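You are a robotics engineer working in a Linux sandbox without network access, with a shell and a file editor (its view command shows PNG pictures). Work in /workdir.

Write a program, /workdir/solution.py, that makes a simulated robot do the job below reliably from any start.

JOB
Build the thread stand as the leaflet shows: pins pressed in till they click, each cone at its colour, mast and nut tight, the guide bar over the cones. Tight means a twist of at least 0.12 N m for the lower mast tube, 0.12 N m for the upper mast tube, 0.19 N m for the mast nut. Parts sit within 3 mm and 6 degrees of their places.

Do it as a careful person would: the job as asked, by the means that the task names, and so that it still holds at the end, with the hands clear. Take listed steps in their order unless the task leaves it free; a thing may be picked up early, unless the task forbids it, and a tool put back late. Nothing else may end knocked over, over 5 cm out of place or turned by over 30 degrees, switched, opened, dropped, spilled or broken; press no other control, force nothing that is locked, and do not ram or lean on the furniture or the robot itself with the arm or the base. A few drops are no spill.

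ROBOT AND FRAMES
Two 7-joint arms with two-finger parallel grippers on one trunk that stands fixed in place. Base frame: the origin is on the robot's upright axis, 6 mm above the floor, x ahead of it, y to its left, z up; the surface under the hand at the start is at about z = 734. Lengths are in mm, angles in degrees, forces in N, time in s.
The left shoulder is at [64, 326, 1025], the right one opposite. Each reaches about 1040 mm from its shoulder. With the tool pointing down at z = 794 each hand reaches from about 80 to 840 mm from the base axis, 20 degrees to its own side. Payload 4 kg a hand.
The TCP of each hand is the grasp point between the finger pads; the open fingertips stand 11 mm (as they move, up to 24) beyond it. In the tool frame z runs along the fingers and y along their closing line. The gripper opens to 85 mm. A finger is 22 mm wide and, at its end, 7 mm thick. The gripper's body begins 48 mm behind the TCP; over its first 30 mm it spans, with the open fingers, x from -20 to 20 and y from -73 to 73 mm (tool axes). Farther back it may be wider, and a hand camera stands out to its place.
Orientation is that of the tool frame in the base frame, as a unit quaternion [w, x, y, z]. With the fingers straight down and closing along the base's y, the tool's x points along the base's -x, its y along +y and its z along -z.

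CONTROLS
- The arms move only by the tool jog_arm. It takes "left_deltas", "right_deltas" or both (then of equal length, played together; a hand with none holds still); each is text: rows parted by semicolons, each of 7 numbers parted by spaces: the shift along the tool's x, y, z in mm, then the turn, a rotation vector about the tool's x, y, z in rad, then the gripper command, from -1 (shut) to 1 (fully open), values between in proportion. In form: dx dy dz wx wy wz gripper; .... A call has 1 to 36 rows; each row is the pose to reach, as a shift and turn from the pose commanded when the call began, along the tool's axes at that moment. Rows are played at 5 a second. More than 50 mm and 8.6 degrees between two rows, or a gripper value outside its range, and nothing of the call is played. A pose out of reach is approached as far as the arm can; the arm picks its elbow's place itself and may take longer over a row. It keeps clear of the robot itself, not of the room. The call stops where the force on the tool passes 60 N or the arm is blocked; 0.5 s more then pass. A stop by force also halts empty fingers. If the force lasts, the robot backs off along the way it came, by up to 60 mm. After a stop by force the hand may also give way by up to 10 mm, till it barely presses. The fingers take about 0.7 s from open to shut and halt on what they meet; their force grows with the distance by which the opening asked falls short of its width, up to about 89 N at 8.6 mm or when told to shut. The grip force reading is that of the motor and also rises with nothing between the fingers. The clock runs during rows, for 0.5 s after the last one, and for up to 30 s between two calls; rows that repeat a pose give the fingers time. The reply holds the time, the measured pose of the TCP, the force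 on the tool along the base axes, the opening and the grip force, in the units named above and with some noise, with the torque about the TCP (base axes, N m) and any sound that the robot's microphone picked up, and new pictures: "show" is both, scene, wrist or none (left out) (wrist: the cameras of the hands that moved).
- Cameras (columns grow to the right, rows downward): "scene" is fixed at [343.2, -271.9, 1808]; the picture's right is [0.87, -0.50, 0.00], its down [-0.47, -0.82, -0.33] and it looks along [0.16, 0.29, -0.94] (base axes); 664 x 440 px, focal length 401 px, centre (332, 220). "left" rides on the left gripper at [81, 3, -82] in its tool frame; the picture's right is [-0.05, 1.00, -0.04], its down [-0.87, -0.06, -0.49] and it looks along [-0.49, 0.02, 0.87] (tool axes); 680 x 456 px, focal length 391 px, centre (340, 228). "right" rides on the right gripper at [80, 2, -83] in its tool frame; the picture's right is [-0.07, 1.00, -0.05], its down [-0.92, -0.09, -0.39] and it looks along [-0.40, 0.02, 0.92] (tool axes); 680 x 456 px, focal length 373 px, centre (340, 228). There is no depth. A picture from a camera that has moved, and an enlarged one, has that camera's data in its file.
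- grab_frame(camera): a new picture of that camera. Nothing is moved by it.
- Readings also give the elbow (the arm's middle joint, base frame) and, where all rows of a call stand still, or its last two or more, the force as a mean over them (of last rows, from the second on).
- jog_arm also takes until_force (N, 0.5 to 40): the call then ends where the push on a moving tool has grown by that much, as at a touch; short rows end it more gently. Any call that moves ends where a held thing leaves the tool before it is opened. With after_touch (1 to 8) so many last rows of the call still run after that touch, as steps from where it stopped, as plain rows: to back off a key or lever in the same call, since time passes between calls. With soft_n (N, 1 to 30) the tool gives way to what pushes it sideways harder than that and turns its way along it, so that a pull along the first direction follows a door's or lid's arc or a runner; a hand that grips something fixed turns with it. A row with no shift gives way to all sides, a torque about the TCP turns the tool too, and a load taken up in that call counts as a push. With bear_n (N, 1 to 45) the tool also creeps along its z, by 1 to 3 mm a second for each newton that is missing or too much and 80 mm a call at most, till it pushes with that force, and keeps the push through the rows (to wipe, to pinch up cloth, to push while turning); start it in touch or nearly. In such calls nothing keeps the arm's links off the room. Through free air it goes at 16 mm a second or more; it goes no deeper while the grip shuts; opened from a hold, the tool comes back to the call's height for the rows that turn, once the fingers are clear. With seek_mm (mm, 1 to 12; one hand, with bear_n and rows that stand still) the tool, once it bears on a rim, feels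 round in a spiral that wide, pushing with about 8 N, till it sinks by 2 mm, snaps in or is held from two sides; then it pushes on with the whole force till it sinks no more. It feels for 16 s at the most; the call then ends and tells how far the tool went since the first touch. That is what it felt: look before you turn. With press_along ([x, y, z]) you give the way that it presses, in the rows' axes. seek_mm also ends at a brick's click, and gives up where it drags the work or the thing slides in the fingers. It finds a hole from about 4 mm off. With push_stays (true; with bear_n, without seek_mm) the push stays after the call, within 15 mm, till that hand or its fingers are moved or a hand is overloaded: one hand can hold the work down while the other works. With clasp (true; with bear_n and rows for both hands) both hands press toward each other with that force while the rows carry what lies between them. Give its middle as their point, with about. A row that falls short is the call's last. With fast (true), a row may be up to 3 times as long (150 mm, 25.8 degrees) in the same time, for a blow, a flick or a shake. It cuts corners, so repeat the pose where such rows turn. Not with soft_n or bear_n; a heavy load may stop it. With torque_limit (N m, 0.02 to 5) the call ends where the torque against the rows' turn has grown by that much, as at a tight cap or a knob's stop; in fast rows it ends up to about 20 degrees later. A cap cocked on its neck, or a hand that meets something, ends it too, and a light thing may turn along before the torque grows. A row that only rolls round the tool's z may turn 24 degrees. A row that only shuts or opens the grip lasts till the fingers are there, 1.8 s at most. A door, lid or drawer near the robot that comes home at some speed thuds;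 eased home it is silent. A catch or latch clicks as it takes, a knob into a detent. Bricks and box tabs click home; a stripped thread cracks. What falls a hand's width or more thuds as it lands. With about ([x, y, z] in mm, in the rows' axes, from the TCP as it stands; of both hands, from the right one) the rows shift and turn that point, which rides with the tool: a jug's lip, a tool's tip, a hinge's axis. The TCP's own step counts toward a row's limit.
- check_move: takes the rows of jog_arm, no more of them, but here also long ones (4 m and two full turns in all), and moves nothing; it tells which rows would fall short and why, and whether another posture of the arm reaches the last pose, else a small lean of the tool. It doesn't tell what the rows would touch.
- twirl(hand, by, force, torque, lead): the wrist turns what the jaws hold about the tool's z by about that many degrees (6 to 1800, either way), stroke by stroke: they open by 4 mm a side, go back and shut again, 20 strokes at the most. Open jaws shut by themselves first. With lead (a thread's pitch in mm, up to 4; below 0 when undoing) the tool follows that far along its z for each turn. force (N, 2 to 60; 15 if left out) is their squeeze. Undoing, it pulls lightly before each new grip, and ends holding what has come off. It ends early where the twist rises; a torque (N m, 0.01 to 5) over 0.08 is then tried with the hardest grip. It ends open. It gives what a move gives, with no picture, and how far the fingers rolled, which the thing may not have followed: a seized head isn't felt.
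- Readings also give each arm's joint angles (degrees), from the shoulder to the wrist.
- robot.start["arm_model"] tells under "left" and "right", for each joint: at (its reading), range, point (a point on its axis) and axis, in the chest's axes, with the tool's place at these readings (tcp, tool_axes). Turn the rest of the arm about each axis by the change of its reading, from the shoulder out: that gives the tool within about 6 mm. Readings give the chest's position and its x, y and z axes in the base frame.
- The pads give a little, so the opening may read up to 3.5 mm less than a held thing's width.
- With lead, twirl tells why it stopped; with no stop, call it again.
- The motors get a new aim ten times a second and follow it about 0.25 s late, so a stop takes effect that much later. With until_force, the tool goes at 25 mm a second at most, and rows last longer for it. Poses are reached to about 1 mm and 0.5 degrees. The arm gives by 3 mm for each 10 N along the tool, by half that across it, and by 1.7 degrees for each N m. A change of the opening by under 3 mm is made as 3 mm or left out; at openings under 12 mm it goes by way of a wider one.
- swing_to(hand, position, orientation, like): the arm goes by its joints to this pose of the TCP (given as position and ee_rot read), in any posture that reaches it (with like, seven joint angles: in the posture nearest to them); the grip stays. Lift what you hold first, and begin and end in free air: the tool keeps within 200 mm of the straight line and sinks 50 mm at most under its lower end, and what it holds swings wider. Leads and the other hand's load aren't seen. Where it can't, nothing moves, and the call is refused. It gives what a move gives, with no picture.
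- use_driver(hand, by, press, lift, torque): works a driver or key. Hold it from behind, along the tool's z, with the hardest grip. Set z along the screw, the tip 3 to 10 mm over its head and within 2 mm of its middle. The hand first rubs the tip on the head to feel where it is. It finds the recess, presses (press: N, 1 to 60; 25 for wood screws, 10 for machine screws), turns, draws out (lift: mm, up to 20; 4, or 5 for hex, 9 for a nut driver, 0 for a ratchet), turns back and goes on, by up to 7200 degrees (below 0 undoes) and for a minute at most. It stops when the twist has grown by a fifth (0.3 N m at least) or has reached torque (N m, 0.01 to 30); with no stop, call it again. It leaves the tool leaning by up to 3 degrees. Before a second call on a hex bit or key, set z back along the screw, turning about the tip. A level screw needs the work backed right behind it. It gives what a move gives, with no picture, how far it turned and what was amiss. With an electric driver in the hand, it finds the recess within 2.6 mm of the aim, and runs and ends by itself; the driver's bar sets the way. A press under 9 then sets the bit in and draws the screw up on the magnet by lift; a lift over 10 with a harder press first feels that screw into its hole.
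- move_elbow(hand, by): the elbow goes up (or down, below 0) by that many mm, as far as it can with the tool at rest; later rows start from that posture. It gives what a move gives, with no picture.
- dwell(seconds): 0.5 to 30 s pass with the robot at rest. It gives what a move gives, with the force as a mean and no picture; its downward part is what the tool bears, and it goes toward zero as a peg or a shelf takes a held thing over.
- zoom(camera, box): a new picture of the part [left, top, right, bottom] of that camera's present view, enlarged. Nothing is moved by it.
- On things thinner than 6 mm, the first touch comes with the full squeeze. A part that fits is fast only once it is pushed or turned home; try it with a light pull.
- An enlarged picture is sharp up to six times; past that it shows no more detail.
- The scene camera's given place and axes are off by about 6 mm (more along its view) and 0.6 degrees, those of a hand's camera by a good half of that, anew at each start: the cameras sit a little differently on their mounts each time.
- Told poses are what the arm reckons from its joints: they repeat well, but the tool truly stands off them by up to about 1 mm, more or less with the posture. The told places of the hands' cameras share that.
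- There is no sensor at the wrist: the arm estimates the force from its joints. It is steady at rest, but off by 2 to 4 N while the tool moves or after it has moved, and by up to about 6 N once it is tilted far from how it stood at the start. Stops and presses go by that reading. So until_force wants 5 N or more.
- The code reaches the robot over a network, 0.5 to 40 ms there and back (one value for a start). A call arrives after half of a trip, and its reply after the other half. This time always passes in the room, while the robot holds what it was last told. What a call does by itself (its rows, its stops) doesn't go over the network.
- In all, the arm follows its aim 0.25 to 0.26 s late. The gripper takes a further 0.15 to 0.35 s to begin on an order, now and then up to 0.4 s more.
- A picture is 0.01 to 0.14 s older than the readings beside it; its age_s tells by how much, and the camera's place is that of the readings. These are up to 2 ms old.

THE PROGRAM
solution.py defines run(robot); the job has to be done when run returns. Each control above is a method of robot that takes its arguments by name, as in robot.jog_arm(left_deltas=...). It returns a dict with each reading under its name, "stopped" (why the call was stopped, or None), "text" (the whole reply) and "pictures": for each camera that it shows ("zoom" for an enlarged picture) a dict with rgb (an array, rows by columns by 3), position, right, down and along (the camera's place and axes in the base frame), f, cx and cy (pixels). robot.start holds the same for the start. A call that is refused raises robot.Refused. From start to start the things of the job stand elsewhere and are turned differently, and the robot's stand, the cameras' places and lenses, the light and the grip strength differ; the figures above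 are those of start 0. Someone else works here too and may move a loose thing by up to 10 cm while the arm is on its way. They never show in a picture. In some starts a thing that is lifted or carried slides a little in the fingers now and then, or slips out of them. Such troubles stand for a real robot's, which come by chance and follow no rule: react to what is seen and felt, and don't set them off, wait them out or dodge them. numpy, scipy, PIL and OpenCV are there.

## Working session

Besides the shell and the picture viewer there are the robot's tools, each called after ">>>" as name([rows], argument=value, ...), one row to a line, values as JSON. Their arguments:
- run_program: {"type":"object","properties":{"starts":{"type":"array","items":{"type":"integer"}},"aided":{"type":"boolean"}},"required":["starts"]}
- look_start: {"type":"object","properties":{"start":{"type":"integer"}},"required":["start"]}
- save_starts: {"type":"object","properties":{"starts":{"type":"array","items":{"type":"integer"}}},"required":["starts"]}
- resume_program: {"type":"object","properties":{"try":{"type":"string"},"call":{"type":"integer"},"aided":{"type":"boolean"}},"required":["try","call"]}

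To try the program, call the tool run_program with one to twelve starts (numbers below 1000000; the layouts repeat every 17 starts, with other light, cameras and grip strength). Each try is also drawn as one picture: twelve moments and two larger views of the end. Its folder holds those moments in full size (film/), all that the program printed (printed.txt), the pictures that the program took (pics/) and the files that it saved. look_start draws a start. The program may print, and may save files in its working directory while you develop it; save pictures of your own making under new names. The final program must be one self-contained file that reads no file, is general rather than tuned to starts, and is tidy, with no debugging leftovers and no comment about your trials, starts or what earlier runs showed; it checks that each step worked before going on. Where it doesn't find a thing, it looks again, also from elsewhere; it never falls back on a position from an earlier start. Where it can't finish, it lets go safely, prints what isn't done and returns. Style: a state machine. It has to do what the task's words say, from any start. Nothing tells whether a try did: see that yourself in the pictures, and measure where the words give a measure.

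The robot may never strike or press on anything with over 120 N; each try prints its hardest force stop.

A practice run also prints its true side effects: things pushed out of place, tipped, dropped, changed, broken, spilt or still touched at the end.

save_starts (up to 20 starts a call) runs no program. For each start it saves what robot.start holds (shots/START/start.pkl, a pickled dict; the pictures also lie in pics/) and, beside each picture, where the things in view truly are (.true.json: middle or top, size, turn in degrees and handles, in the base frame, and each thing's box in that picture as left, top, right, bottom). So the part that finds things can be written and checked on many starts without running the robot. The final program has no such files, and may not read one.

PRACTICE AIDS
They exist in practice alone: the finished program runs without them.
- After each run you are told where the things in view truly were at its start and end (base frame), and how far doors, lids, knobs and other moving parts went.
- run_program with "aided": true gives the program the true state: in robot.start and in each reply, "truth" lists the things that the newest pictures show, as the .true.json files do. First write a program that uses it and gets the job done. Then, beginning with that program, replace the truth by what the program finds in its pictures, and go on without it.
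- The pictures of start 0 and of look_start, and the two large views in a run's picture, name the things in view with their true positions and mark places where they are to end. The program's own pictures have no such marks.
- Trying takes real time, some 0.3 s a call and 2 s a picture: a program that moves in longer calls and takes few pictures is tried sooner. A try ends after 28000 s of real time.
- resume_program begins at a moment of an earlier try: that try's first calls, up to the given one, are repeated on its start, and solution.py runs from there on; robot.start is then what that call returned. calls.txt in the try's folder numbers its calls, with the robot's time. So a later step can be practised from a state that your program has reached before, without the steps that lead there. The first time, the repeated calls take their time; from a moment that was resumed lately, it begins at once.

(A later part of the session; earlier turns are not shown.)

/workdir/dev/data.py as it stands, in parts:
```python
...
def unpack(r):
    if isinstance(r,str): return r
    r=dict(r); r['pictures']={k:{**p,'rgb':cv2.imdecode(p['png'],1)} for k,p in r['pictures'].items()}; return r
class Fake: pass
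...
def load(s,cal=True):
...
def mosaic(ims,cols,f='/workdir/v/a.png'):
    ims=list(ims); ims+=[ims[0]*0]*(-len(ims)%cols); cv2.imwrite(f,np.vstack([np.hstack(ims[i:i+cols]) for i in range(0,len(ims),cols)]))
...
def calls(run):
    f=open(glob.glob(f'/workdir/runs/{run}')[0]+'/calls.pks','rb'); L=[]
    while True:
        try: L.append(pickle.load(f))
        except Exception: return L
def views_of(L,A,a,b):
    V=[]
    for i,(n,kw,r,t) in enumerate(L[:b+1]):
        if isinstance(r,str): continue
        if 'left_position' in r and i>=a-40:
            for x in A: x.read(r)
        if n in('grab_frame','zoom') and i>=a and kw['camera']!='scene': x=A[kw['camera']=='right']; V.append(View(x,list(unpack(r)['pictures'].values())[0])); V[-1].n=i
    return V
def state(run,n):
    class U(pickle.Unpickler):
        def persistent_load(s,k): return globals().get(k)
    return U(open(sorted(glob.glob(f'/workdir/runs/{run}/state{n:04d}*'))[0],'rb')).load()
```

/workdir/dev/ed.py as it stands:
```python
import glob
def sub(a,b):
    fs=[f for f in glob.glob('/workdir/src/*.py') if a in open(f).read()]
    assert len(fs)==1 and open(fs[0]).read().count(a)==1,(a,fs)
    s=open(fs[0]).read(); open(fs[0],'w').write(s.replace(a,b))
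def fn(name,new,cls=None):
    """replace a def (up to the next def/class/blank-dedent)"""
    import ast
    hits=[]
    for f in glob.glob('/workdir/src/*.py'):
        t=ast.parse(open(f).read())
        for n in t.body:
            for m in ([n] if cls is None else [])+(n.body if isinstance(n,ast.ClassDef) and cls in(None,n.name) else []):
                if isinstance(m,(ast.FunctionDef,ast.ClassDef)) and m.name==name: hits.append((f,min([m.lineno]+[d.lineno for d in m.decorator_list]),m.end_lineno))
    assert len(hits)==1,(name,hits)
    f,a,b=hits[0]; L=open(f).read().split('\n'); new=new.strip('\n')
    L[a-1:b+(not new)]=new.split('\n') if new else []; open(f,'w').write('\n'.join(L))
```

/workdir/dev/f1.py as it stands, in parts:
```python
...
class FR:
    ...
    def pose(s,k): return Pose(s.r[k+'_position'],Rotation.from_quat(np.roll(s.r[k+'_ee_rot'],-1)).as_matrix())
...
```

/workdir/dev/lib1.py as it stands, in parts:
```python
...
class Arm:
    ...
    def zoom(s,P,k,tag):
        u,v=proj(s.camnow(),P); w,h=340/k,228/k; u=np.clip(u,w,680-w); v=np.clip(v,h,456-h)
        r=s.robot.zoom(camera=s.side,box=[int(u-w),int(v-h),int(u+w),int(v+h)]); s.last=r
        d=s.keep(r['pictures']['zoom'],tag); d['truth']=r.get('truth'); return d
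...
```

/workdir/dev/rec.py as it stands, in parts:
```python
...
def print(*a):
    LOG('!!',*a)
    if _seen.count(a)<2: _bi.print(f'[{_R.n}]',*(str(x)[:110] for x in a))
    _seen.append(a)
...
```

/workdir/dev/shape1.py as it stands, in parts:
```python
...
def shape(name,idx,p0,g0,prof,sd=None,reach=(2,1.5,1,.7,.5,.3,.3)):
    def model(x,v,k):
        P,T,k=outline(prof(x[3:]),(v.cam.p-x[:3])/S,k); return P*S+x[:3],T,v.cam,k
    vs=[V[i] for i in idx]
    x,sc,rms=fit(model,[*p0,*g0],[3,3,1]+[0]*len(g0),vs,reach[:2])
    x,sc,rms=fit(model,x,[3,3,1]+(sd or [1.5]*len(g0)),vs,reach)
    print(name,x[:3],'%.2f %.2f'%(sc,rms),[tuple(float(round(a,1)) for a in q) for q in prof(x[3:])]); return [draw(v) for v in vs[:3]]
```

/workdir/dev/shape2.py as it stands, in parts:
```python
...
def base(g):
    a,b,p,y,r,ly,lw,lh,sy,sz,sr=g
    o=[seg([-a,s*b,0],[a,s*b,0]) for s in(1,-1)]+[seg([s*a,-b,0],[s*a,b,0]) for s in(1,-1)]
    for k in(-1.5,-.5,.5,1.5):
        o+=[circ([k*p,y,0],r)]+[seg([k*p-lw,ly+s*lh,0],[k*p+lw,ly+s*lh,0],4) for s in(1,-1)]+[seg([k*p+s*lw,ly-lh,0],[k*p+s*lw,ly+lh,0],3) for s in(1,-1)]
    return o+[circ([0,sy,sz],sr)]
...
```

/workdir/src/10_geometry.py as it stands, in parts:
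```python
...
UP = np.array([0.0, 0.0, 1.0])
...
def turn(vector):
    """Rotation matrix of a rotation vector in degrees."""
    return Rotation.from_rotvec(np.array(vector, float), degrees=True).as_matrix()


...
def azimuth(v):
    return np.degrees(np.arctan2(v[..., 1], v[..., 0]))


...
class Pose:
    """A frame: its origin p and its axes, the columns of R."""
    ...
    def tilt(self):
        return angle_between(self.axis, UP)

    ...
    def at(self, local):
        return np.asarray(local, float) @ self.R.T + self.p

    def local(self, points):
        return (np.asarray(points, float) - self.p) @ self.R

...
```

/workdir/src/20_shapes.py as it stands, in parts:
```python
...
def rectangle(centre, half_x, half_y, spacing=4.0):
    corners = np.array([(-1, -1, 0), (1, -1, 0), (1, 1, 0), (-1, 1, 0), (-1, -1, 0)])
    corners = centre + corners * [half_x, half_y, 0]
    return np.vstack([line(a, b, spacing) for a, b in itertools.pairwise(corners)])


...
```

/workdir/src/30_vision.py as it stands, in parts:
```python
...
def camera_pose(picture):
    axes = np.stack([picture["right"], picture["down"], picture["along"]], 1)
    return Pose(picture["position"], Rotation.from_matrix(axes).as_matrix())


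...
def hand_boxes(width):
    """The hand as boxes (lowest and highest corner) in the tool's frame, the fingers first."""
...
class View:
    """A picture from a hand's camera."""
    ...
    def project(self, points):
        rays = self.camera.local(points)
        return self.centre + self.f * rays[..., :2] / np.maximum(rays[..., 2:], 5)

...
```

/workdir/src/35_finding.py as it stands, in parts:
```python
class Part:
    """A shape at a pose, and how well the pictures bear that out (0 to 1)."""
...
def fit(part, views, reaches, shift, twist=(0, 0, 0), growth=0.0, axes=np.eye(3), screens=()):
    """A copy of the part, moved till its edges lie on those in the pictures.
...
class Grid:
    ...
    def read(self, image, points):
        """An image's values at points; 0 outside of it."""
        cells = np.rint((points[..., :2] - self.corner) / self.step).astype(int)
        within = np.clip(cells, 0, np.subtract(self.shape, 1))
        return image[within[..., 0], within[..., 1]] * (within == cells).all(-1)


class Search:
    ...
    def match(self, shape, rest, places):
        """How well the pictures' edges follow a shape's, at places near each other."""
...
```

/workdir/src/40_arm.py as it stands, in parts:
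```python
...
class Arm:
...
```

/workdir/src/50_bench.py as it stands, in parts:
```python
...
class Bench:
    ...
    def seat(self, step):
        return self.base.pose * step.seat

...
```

```bash
cd /workdir; cat > dev/lg.sh <<'EOF'
#!/bin/sh
# lg.sh RUN from to [width]: log lines by call number
awk -v a=$2 -v b=$3 '{ if (match($0,/\[[0-9]+ [0-9]+\//)) { n=substr($0,RSTART+1,RLENGTH)+0; if (n>=a && n<=b) print } }' /workdir/runs/$1/log.txt | sed -E 's/([0-9]\.[0-9]{2})[0-9]+/\1/g; s/\.0([],])/\1/g; s/  +/ /g; s/\[([0-9]+) [0-9]+\/[0-9]+s\]/#\1/' | cut -c1-${4:-200}
EOF
chmod +x dev/lg.sh; dev/lg.sh 020_start24 140 470 | grep -v -E "^>take|place|seen"
```

```text
>insert #141 height [-0.1 -0.1 5.7]
>fasten >press #142 press 30 snap [ 0.4 -0.3 -0.1] None
>release >verify #147 base 0.89 [636.5 142.6 760.5] anchor base 0.87 [-0.7 0.3 -0.1]
#147 VERIFY pin 0.60 [-0.1 0. -0. ] 0.45 -0.00 True
>choose #147 PLAN lower mast tube right 2.30 [767.9 -90.4 843.9] lean 27.00 None
>align #158 base 0.89 [635.6 142.5 760.5] anchor base 0.87 [ 0.6 -0.2 -0.7]
#158 held 0.50 [-0.2 0. -0.3] 0.15 off [-0.1 -0.8 27.2] 12.00
>insert #160 height [-0.3 0.4 4.1]
>fasten >release >verify #164 base 0.88 [635.8 142.8 760.5] anchor base 0.88 [ 0.5 -0.5 -0.7]
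#164 VERIFY lower mast tube 0.66 [0.3 0.1 4.5] 0.16 170.28 False
>choose #164 PLAN lower mast tube left 0.85 [653. 114. 854.5] lean 0.06 seated None
>fasten >screw #172 twirl 970.00 None [653.6 114. 851.9]
#173 twirl 277.00 the twist at the wrist rose to the torque asked for [653. 113.6 851.8]
>release >verify #177 base 0.89 [636.3 142.6 760.5] anchor base 0.85 [-0.5 0.1 0.2]
#177 VERIFY lower mast tube 0.56 [-0.1 -0.4 0.3] 0.03 0.10 True
>choose #177 PLAN cone holder left 1.45 [557.7 443.8 783.8] lean 9.00 None
>align #186 support 0.27 [-0.5 0. 0. ]
#186 base 0.83 [636.2 142.3 760.5] anchor pin 0.60 [-0.2 0.4 0.2]
#186 held 0.59 [-0.5 -0.7 0.4] 0.06 off [-1.1 0.7 79.7] 24.40
>insert #188 height [ 0.5 -0.2 -0.6]
>fasten >release >verify #192 support 0.18 [ 0.2 -0.2 0. ]
#192 base 0.80 [636.1 142.4 760.5] anchor base 0.81 [-0.5 0.1 0.4]
#192 VERIFY cone holder 0.60 [-0.3 0.1 -0.1] 0.52 149.63 True
>choose #192 PLAN cone holder left 1.29 [492.9 459.8 774.1] lean 0.00 None
>align #201 support 0.35 [0.3 0.1 0. ]
#201 base 0.89 [635.8 142.7 760.5] anchor pin 0.61 [-0.4 0.3 -0.2]
#201 held 0.79 [0.1 0.3 0.1] 0.47 off [-1.4 -0.8 77.4] 24.80
>insert #203 height [ 0.4 -0.7 0.3]
>fasten >release >verify #207 support 0.27 [0.3 0. 0. ]
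#207 base 0.87 [636.1 142.4 760.5] anchor pin 0.35 [-0.8 -0.4 -0.5]
#207 VERIFY cone holder 0.62 [-0.5 0. 0.7] 0.82 149.79 True
>choose #207 PLAN cone holder left 1.51 [546.2 369.7 783.9] lean 9.00 None
>align #216 support 0.26 [0.3 0.2 0. ]
#216 base 0.85 [636. 142.5 760.5] anchor pin 0.56 [-0.5 0.3 -0.1]
#216 held 0.54 [-0.6 0.2 0.5] 0.14 off [-1.6 -1. 77.9] 24.40
>insert #218 height [ 0. -0.2 -0.3]
>fasten >release >verify #222 support 0.09 [0.1 0. 0. ]
#222 base 0.86 [636.1 142.7 760.5] anchor pin 0.34 [0.3 0.1 0.1]
#222 VERIFY cone holder 0.54 [-0.3 0.1 -0.3] 1.04 99.91 True
>choose #222 PLAN cone holder left 1.38 [579.8 542.9 782.5] lean 0.00 None
>align #231 support 0.39 [0.3 0.2 0. ]
#231 base 0.88 [636.2 142.6 760.5] anchor pin 0.60 [-0.7 0.2 -0.1]
#231 held 0.63 [-0.8 -0. 0.2] 0.34 off [-2.9 -0.9 78.6] 24.40
>insert #233 height [-0.6 -0.5 -0.2]
>fasten >release >verify #237 support 0.17 [ 0.3 -0.1 0. ]
#237 base 0.87 [636.1 142.6 760.5] anchor base 0.79 [-0.3 -0.1 0.4]
#237 VERIFY cone holder 0.64 [ 0.1 -0.1 -0.1] 0.49 100.03 True
>choose #237 PLAN red cone left 2.30 [ 600.7 -209.3 825. ] lean 27.00 None
>align #250 support 0.00 [0. 0. 0.]
#250 base 0.68 [636.1 142.7 760.5] anchor base 0.50 [-0.5 0.5 0.1]
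#250 held 0.52 [-0.1 -0. 0.6] 0.86 off [ 1.4 -0.2 73.5] 39.60
>insert #252 height [ 0.3 -0.2 -0. ]
>fasten >release >verify #256 support 0.00 [0. 0. 0.]
#256 base 0.78 [636. 142.5 760.5] anchor base 0.51 [-0.5 0.4 0.3]
#256 VERIFY red cone 0.71 [-0. 0.6 -0.4] 0.26 -150.40 True
>choose #256 PLAN yellow cone right 1.74 [ 721.6 -131.6 825. ] lean 27.00 None
>align #268 support 0.00 [0. 0. 0.]
#268 base 0.66 [635.6 142.6 760.5] anchor pin 0.43 [ 0. 0.2 -0.1]
#268 held 0.68 [-0.4 -0.1 0.1] 0.47 off [ 0.7 0.5 74.2] 40.40
>insert #270 height [-0.1 0.8 -0.5]
>fasten >release >verify #274 support 0.00 [0. 0. 0.]
#274 base 0.70 [635.7 143. 760.5] anchor base 0.87 [ 0.4 -0.8 -0.6]
#274 VERIFY yellow cone 0.78 [-0.8 -0.8 -0.2] 0.11 139.97 True
>choose #274 PLAN green cone right 0.56 [ 773.8 -288.9 825.4] lean 18.00 None
>align #283 support 0.00 [0. 0. 0.]
#283 base 0.58 [635.4 142.7 760.5] anchor pin 0.42 [ 0.9 0.5 -0.3]
#283 held 0.62 [-1. -0.3 -0.4] 0.51 off [ 1.6 0.5 74.8] 40.00
>insert #285 height [-0.2 0.5 -0.1]
>fasten >release >verify #289 support 0.00 [0. 0. 0.]
#289 base 0.70 [636.1 143. 760.5] anchor base 0.86 [ 0.1 -1.3 -0.9]
#289 VERIFY green cone 0.71 [-0.4 -0.3 -0.2] 0.29 179.71 True
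>choose #289 PLAN blue cone right 0.20 [ 680.4 -306.3 823.7] lean 9.00 None
>align #298 support 0.00 [0. 0. 0.]
#298 base 0.72 [636.1 142.9 760.5] anchor pin 0.37 [ 0.3 0.2 -0.3]
#298 held 0.68 [ 0.5 -0.1 -0.4] 0.40 off [-1.6 -0.6 77.1] 41.20
>insert #300 height [-0.4 0.3 -0.1]
>fasten >release >verify #304 support 0.00 [0. 0. 0.]
#304 base 0.58 [635.8 142.8 760.5] anchor base 0.83 [ 0.4 -0.8 -0.8]
#304 VERIFY blue cone 0.73 [-0.1 -0.7 -0.3] 0.35 -169.97 True
>choose #304 PLAN upper mast tube right 2.01 [691.3 -93.7 844.1] lean 27.00 None
>align #313 support 0.13 [-0.2 -0. 0. ]
#313 base 0.62 [635.7 142.9 760.5] anchor lower mast tube 0.62 [ 0.2 -0.4 0.2]
#313 held 0.68 [-0.3 -0.6 -0.2] 0.18 off [-8.7 -9.4 26.9] 12.00
>insert #315 height [-0.3 0.1 4.8]
>fasten >release >verify #319 support 0.09 [-0.4 -0.1 0. ]
#319 base 0.58 [635.9 142.6 760.5] anchor lower mast tube 0.55 [ 0. -0.5 -0.1]
#319 VERIFY upper mast tube 0.61 [-0.1 -0.8 5. ] 0.25 150.08 False
>choose #319 PLAN upper mast tube left 1.58 [653.2 113.8 947.6] lean 0.43 seated None
>fasten >screw #328 twirl 960.00 None [652.6 113.8 944.3]
#329 twirl 277.00 the twist at the wrist rose to the torque asked for [653.2 113.6 943.8]
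>release >verify #333 support 0.11 [-0.3 0.3 0. ]
#333 base 0.72 [636.6 141.3 760.5] anchor base 0.55 [-0.6 0.4 0.1]
#333 VERIFY upper mast tube 0.59 [ 0.1 -1.4 0.9] 0.17 -0.59 True
>choose #333 PLAN guide bar left 2.69 [700.4 428.9 778.5] lean 2.41 None
>align #343 support 0.27 [-0.1 0.6 0. ]
#343 base 0.05 [635.7 142.5 760.5] anchor upper mast tube 0.56 [-1.1 1.7 0.8]
#343 held 0.72 [-1. -0.2 0.6] 0.24 off [11.9 5.8 40.9] 14.80
>insert #345 height [-0.4 -0.1 23.8]
#346 BEAR [ 0.4 0.4 12.3]
#347 SEEK [-1.3 -0.9 0.3]
>fasten >swivel >release >verify #353 support 0.21 [-0.4 0.8 0. ]
#353 base 0.26 [635.7 143.4 760.5] anchor upper mast tube 0.41 [-1.5 1.3 0.4]
#353 VERIFY guide bar 0.58 [-0.3 -0.9 -1.6] 1.26 -1.37 True
>choose #353 PLAN guide bar left 0.31 [640.2 137.2 970.3] lean 1.08 seated None
>fasten >swivel >release >verify #363 support 0.12 [-0.1 0. 0. ]
#363 base 0.72 [636.5 141.7 760.5] anchor upper mast tube 0.43 [-1.1 1.2 0.4]
#363 VERIFY guide bar 0.60 [ 0. -1.6 -0. ] 3.83 -0.28 True
>choose #363 PLAN mast nut right 3.76 [ 604.2 -138.1 781.6] lean 27.00 None
>align #375 support 0.03 [-0.2 -0. 0. ]
#375 base 0.72 [636.2 142.7 760.5] anchor upper mast tube 0.35 [-0.2 -1. 0.3]
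#375 held 0.38 [ 0.4 -0.4 -0. ] 0.14 off [-9.5 -4.5 27.6] 25.20
>insert #377 height [-0.1 -0. 9.2]
#378 BEAR [0.1 0.1 9.1]
#379 SEEK [ 0.3 -7.8 8.9]
#380 !! Setback: the mast nut does not go onto its seat
>align #385 support 0.01 [-0.1 0. 0. ]
#385 base 0.07 [634.8 141. 760.5] anchor upper mast tube 0.16 [-0.6 -0.4 0.8]
#385 !! Setback: the base is not where it was
>align #410 support 0.04 [-0.1 -0.1 0. ]
#410 base 0.68 [638.4 129.7 760.3] anchor upper mast tube 0.36 [ 0.1 -1. 0.3]
#410 held 0.37 [-0.1 -0.1 0.3] 1.01 off [-11. -3.2 27.7] 25.20
>insert #412 height [-0.2 -0.4 8.9]
#413 BEAR [ 0. -0.3 8.9]
#414 SEEK [-0.9 -3.4 8.7]
#415 !! Setback: the mast nut does not go onto its seat
>put_down >search #432 stands mast nut [([609, -141, 759], 2, 0.76), ([508, -188, 750], 1, 0.13), ([493, -83, 750], 0, 0.13)]
#432 search [ 603.6 -137.7] 4 [('mast nut', [609, -141, 759], 0.76, 0)]
>choose #432 PLAN mast nut right 3.50 [ 611.7 -146.5 781.8] lean 27.00 None
>align #441 support 0.05 [-0. 0. 0.]
#441 base 0.47 [638.3 123.3 760.3] anchor upper mast tube 0.41 [-0. -0.2 0.6]
#441 held 0.61 [-0.3 0.1 1. ] 0.71 off [-3.5 -2.6 25.7] 26.00
>insert #443 height [-0.5 0.1 8.3]
>fasten >release >verify #447 support 0.04 [-0.3 0.3 0. ]
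#447 base 0.24 [638. 123.4 760.3] anchor upper mast tube 0.27 [ 0.2 -1.2 0. ]
#447 VERIFY mast nut 0.61 [ 0.3 -0.5 9. ] 0.18 102.23 False
>choose #447 PLAN mast nut left 1.95 [651.6 93.2 997.3] lean 0.18 seated None
>fasten >screw #456 twirl 970.00 None [651.8 92.3 994.5]
#457 twirl 710.00 None [653. 92.7 993.4]
#458 twirl 720.00 None [653.1 92.6 991.8]
#459 twirl 226.00 the twist at the wrist rose to the torque asked for [652.9 92.5 992. ]
>release >verify #463 support 0.10 [-0.2 0. 0. ]
#463 base 0.78 [638.7 122.3 760.3] anchor upper mast tube 0.00 [-0. 0. -0.]
#463 VERIFY mast nut 0.59 [ 0.3 -1.1 1. ] 0.47 -0.10 True
>choose >inspect #465 !! The thread stand is built.
```

View /workdir/runs/020_start24/film.png

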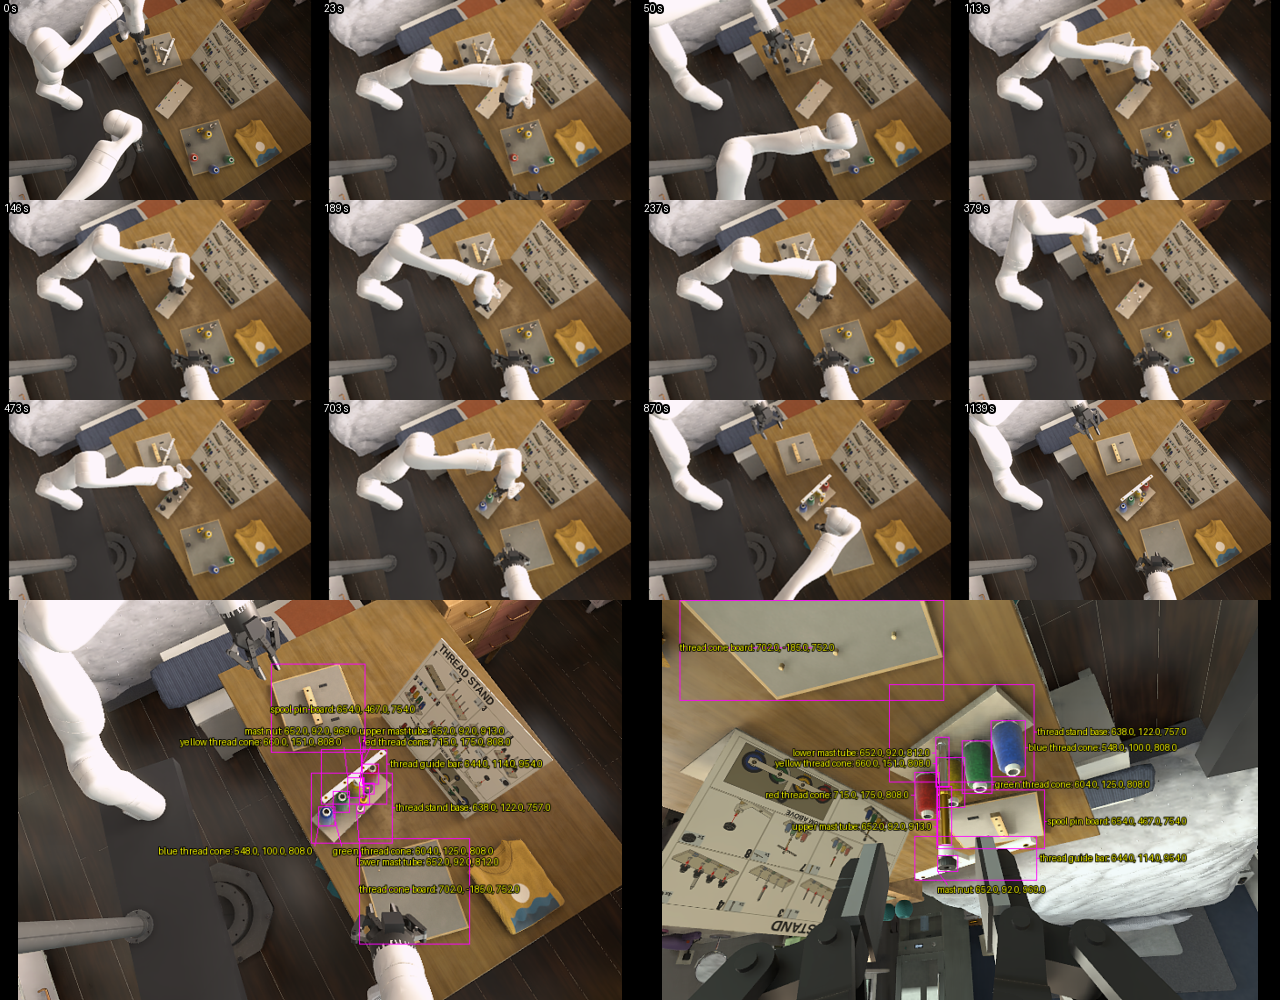

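```bash
cd /workdir
dev/lg.sh 020_start23 104 120 330 | head -6; dev/lg.sh 020_start21 100 118 400| head -7; dev/lg.sh 020_start21 214 232 330 | head -7; grep -E "157 |159 " runs/020_start23/log.txt | cut -c1-50 | tail -4;  grep -E "284 |286 " runs/020_start21/log.txt | cut -c1-50 | tail -3; tail -1 runs/020_start24/log.txt; cat > dev/u4.py <<'EOF'
exec(open('/workdir/dev/data.py').read())
run=sys.argv[1]; L=calls(run)
for n in map(int,sys.argv[2:]):
    m=min(int(os.path.basename(f)[5:9]) for f in glob.glob(f'runs/{run}/state*') if int(os.path.basename(f)[5:9])>=n)
    b=state(run,m); V=views_of(L,b.arms,n-1,n); B=b.bench; st=B.kit.steps[-2]
    p=max((fit(Part(st.shape,B.seat(st)*Pose(R=turn(UP*a))),V,(6,4,2,1,1),(2,2,2),(2,2,3)) for a in(-8,-4,0,4,8)),key=lambda p:p.score)
    print(n,round(p.score,2),azimuth(p.pose.R[:,0]).round(1),azimuth(B.base.pose.R[:,0]).round(1),p.pose.tilt.round(1))
EOF
timeout 200 python3 dev/u4.py 020_start24 363 375 410 441 447 463
```

```text
#104 HEARD thud
#104 !! Setback: the left arm stopped in row 14 (left hand): the held thing left the tool; the commanded pose is now the measured one
>recover >search #120 stands pin [([505, -157, 779], 2, 0.18), ([544, -101, 792], 1, 0.18), ([570, -252, 797], 2, 0.13)]
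#120 lies pin [([540, -88, 762], 92, 0.39), ([540, -88, 762], 93, 0.38), ([505, -157, 779], 2, 0.18)]
#120 search [542.6 -95.9] 4 [('upper mast tube', [505, -293, 810], 0.55, 0), ('lower mast tube', [567, -283, 801], 0.51, 0), ('mast nut', [447, -274, 754], 0.75, 0), ('pin', [540, -88, 762], 0.39, 92)]
>choose #120 PLAN pin left 0.52 [543.9 277.4 820.6] lean 9.00 None
>release >verify #100 base 0.72 [513. -94.7 756.9] anchor base 0.83 [ 0.3 -0.1 0.8]
#100 VERIFY pin 0.30 [ 0.7 -0. 2.5] 1.01 -0.13 True
>choose #100 PLAN pin left 0.42 [ 602.1 -112.1 818.8] lean 17.04 seated None
>approach #103 seen 0.23 0.30 [-0. 0. 0.]
#103 !! Setback: the pin is not where it was
>recover >search #117 search [ 605.9 -113.1] 4 [('red cone', [565, -333, 790], 0.55, 0), ('upper mast tube', [606, -276, 808], 0.51, 0), ('lower mast tube', [543, -246, 800], 0.46, 0), ('mast nut', [436, -247, 756], 0.71, 0), ('pin', [608, -113, 789], 0.48, 0)]
>choose #117 PLAN pin right 0.09 [ 607.6 -113.2 818.6] lean 0.00 seated None
#214 HEARD thud
#214 !! Setback: the left arm stopped in row 20 (left hand): the held thing left the tool; the commanded pose is now the measured one
>recover >choose [157 224/252s] !! Setback: the pi
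>recover >choose [157 224/252s] !! Setback: the pi
>recover >choose [157 224/253s] !! Setback: the pi
>recover >choose [159 232/258s] !! Not done: pin, 
>recover >choose [284 518/695s] !! Setback: the co
>recover >choose [284 518/712s] !! Setback: the co
>recover >choose [286 552/730s] !! Not done: cone 
>choose >inspect [465 1139/1768s] !! The thread stand is built.
363 0.66 -149.0 -148.7 3.6
375 0.57 -148.8 -148.8 3.8
410 0.64 -154.9 -153.4 3.9
441 0.61 -156.2 -155.7 3.9
447 0.62 -156.5 -155.7 4.0
463 0.48 -160.7 -155.6 0.4
```

```bash
cd /workdir && ls runs/020_start21/show02[2-3]* runs/020_start23/show011*; python3 - <<'EOF'
import cv2,glob,numpy as np
def big(p): return [i for i in map(cv2.imread,sorted(glob.glob(p))) if i.shape[1]>2000][0]
a=big('/workdir/runs/020_start21/show02[2-3]*'); b=big('/workdir/runs/020_start23/show01[12]*'); c=big('/workdir/runs/020_start21/show01[012]*')
cv2.imwrite('/workdir/v/a.png',np.vstack([a[:,680:2040],b[:,680:2040],np.hstack([cv2.imread('/workdir/runs/020_start21/show0103.jpg'),c[:,680:1360]])]))
EOF
```

```text
runs/020_start21/show0234.jpg
runs/020_start21/show0239.jpgls: cannot access 'runs/020_start23/show011*': No such file or directory
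```

View /workdir/v/a.png

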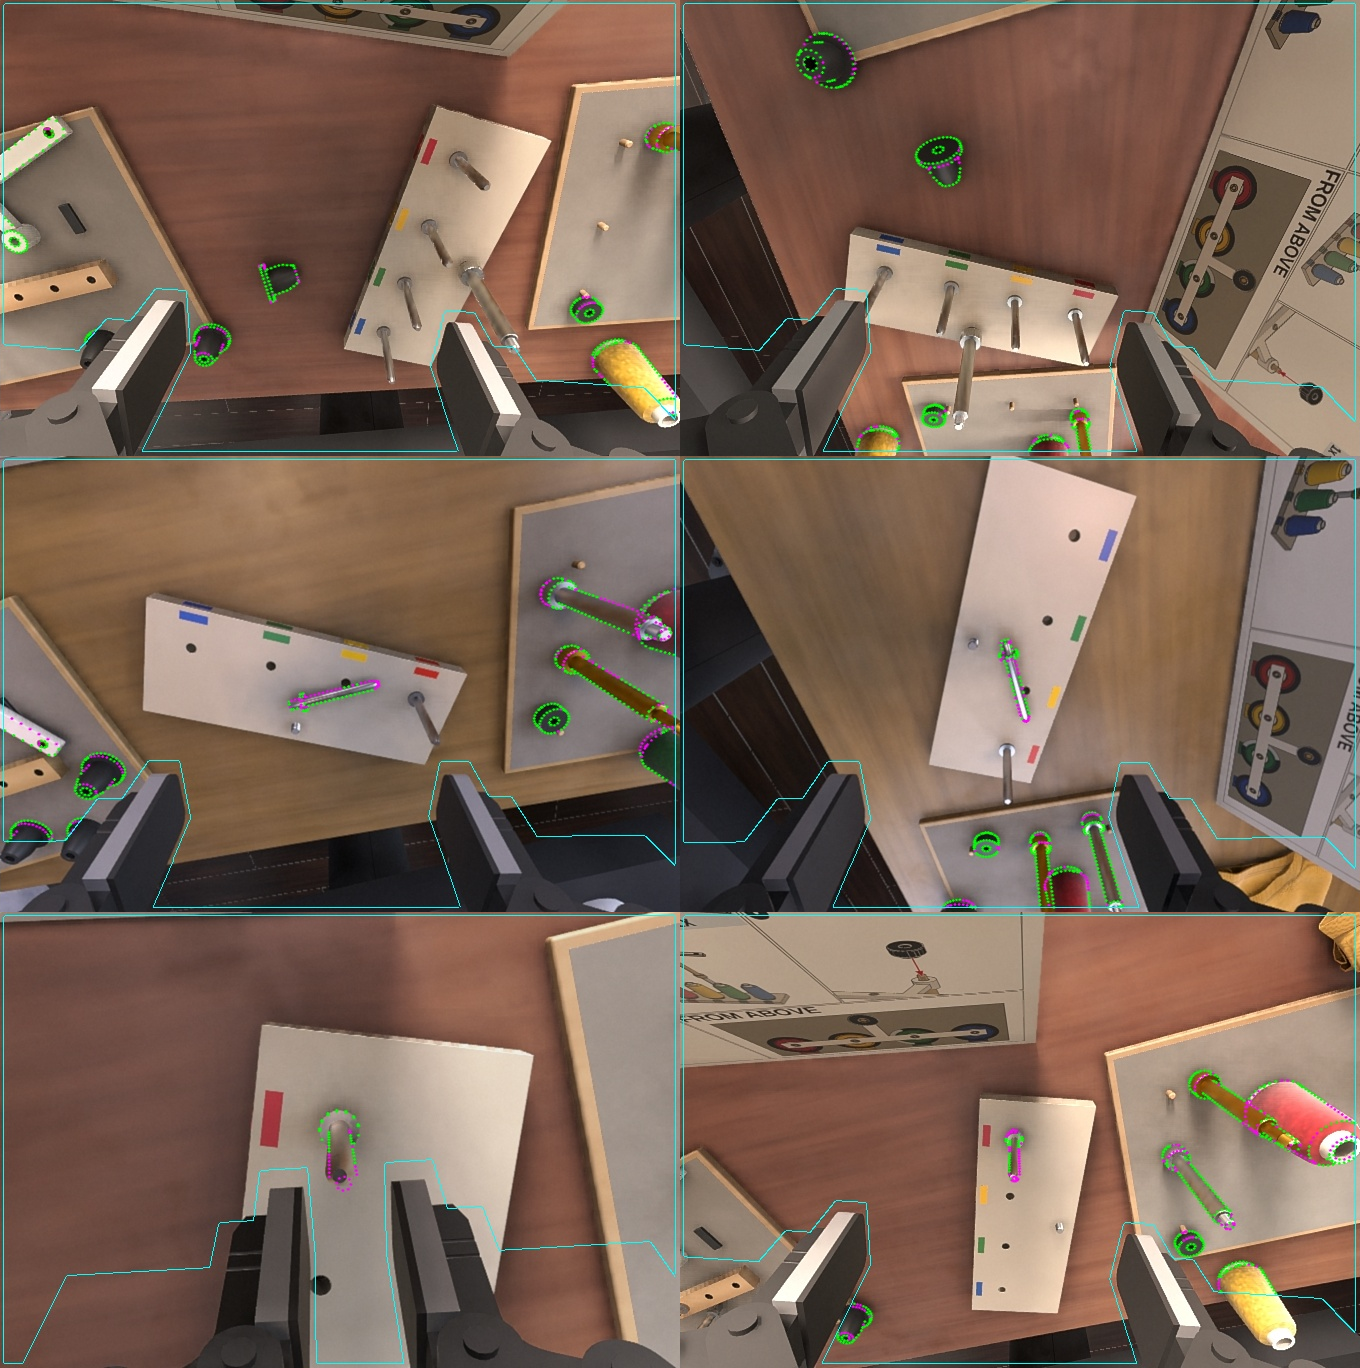

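```bash
cd /workdir
cat > dev/u5.py <<'EOF'
exec(open('/workdir/dev/data.py').read())
out=[]
for s in (15,4,8,1):
    r=pickle.load(open(f'shots/{s}/start.pkl','rb')); rb=Fake(); rb.start=r; A=[Arm(rb,k) for k in('left','right')]
    print(s,r['pictures']['scene']['position'])
for run in ('020_start21','020_start23','020_start24','019_start15','018_start15'):
    L=calls(run); rb=Fake(); rb.start=unpack(L[0][2]); A=[Arm(rb,k) for k in('left','right')]
    for i,(n,kw,r,t) in enumerate(L):
        if isinstance(r,str): continue
        if 'left_position' in r:
            for a in A: a.read(r)
        if n=='grab_frame':
            a=A[kw['camera']=='right']; o=A[kw['camera']!='right']; p=list(r['pictures'].values())[0]; q=camera_pose(p).local(o.pose.at([0,0,-150])); uv=q[:2]/q[2]*p['f']
            if q[2]>0 and (abs(uv)<[330,220]).all(): print(run,i,uv,q[2],o.pose.local(camera_pose(p).p))
EOF
timeout 200 python3 dev/u5.py; ls runs/003_start4/pics runs/006_start15/pics runs/007_start15/pics | head -60; ls v | head -40
```

```text
15 [ 194.5  832.3 1275.4]
4 [ 186.8  845.1 1134.6]
8 [ 172.5 1498.7 1736.7]
1 [ 130.   656.6 1230. ]
runs/003_start4/pics:
000_left.json
000_left.png
000_right.json
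000_right.png
000_scene.json
000_scene.png
001_zoom.json
001_zoom.png
002_zoom.json
002_zoom.png
003_zoom.json
003_zoom.png
004_zoom.json
004_zoom.png
005_zoom.json
005_zoom.png
006_zoom.json
006_zoom.png
007_zoom.json
007_zoom.png
008_zoom.json
008_zoom.png
009_zoom.json
009_zoom.png
010_zoom.json
010_zoom.png

runs/006_start15/pics:
000_left.json
000_left.png
000_right.json
000_right.png
000_scene.json
000_scene.png
005_zoom.json
005_zoom.png
006_left.json
006_left.png
007_zoom.json
007_zoom.png
008_zoom.json
008_zoom.png
010_left.json
010_left.png
012_left.json
012_left.png
013_zoom.json
013_zoom.png

runs/007_start15/pics:
000_left.json
000_left.png
000_right.json
000_right.png
000_scene.json
000_scene.png
005_left.json
005_left.png
008_left.json
a.png
b.png
c.png
ly22.png
ly35.png
m0.png
m1.png
m_scene0.png
m_scene1.png
m_scene2.png
o0.txt
o1.txt
top22.png
top26.png
top30.png
top35.png
```

```bash
cd /workdir && cat > dev/u5.py <<'EOF'
exec(open('/workdir/dev/data.py').read())
import json
out=[]
r=pickle.load(open(f'shots/4/start.pkl','rb')); rb=Fake(); rb.start=r; A=[Arm(rb,k) for k in('left','right')]
for f in sorted(glob.glob('runs/003_start4/pics/*zoom.json')):
    p=json.load(open(f)); 
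    if not out: print(p)
    out.append(0)
out=[]
for s in (4,1,15,21):
    r=pickle.load(open(f'shots/{s}/start.pkl','rb')); rb=Fake(); rb.start=r; A=[Arm(rb,k) for k in('left','right')]
    for a in A:
        v=View(a,r['pictures']['scene']); c=a.pose.at([0,0,-90]); uv=v.project(c)
        if not (0<uv[0]<v.size[0] and 0<uv[1]<v.size[1]): continue
        print(s,a.side,a.pose.local(v.camera.p))
        x,z=np.meshgrid(np.arange(-140,140,.7),np.arange(-330,40,.7)); im=cv2.remap(v.rgb[...,::-1].copy(),v.project(a.pose.at(np.dstack([x,0*x,z]))).astype(np.float32),None,cv2.INTER_CUBIC)
        for b in hand_boxes(85)[8:]: cv2.rectangle(im,*[(int((q[0]+140)/.7),int((q[2]+330)/.7)) for q in b],(0,255,0),1)
        out.append(im)
mosaic(out[:4],4)
EOF
timeout 200 python3 dev/u5.py
```

```text
{'position': [186.8, 845.1, 1134.6], 'right': [-0.9248, -0.3803, 0.0], 'down': [-0.1231, 0.2993, -0.9462], 'along': [0.3599, -0.8751, -0.3237], 'f': 1162.3, 'cx': 656.0, 'cy': 280.0, 'age_s': 0.081}
1 left [ 313.96  530.77 -153.2 ]
15 left [ 301.61  606.9  -276.1 ]
21 left [ 394.3 -135.6 -776. ]
21 right [ 407.9  278.4 -831.3]
```

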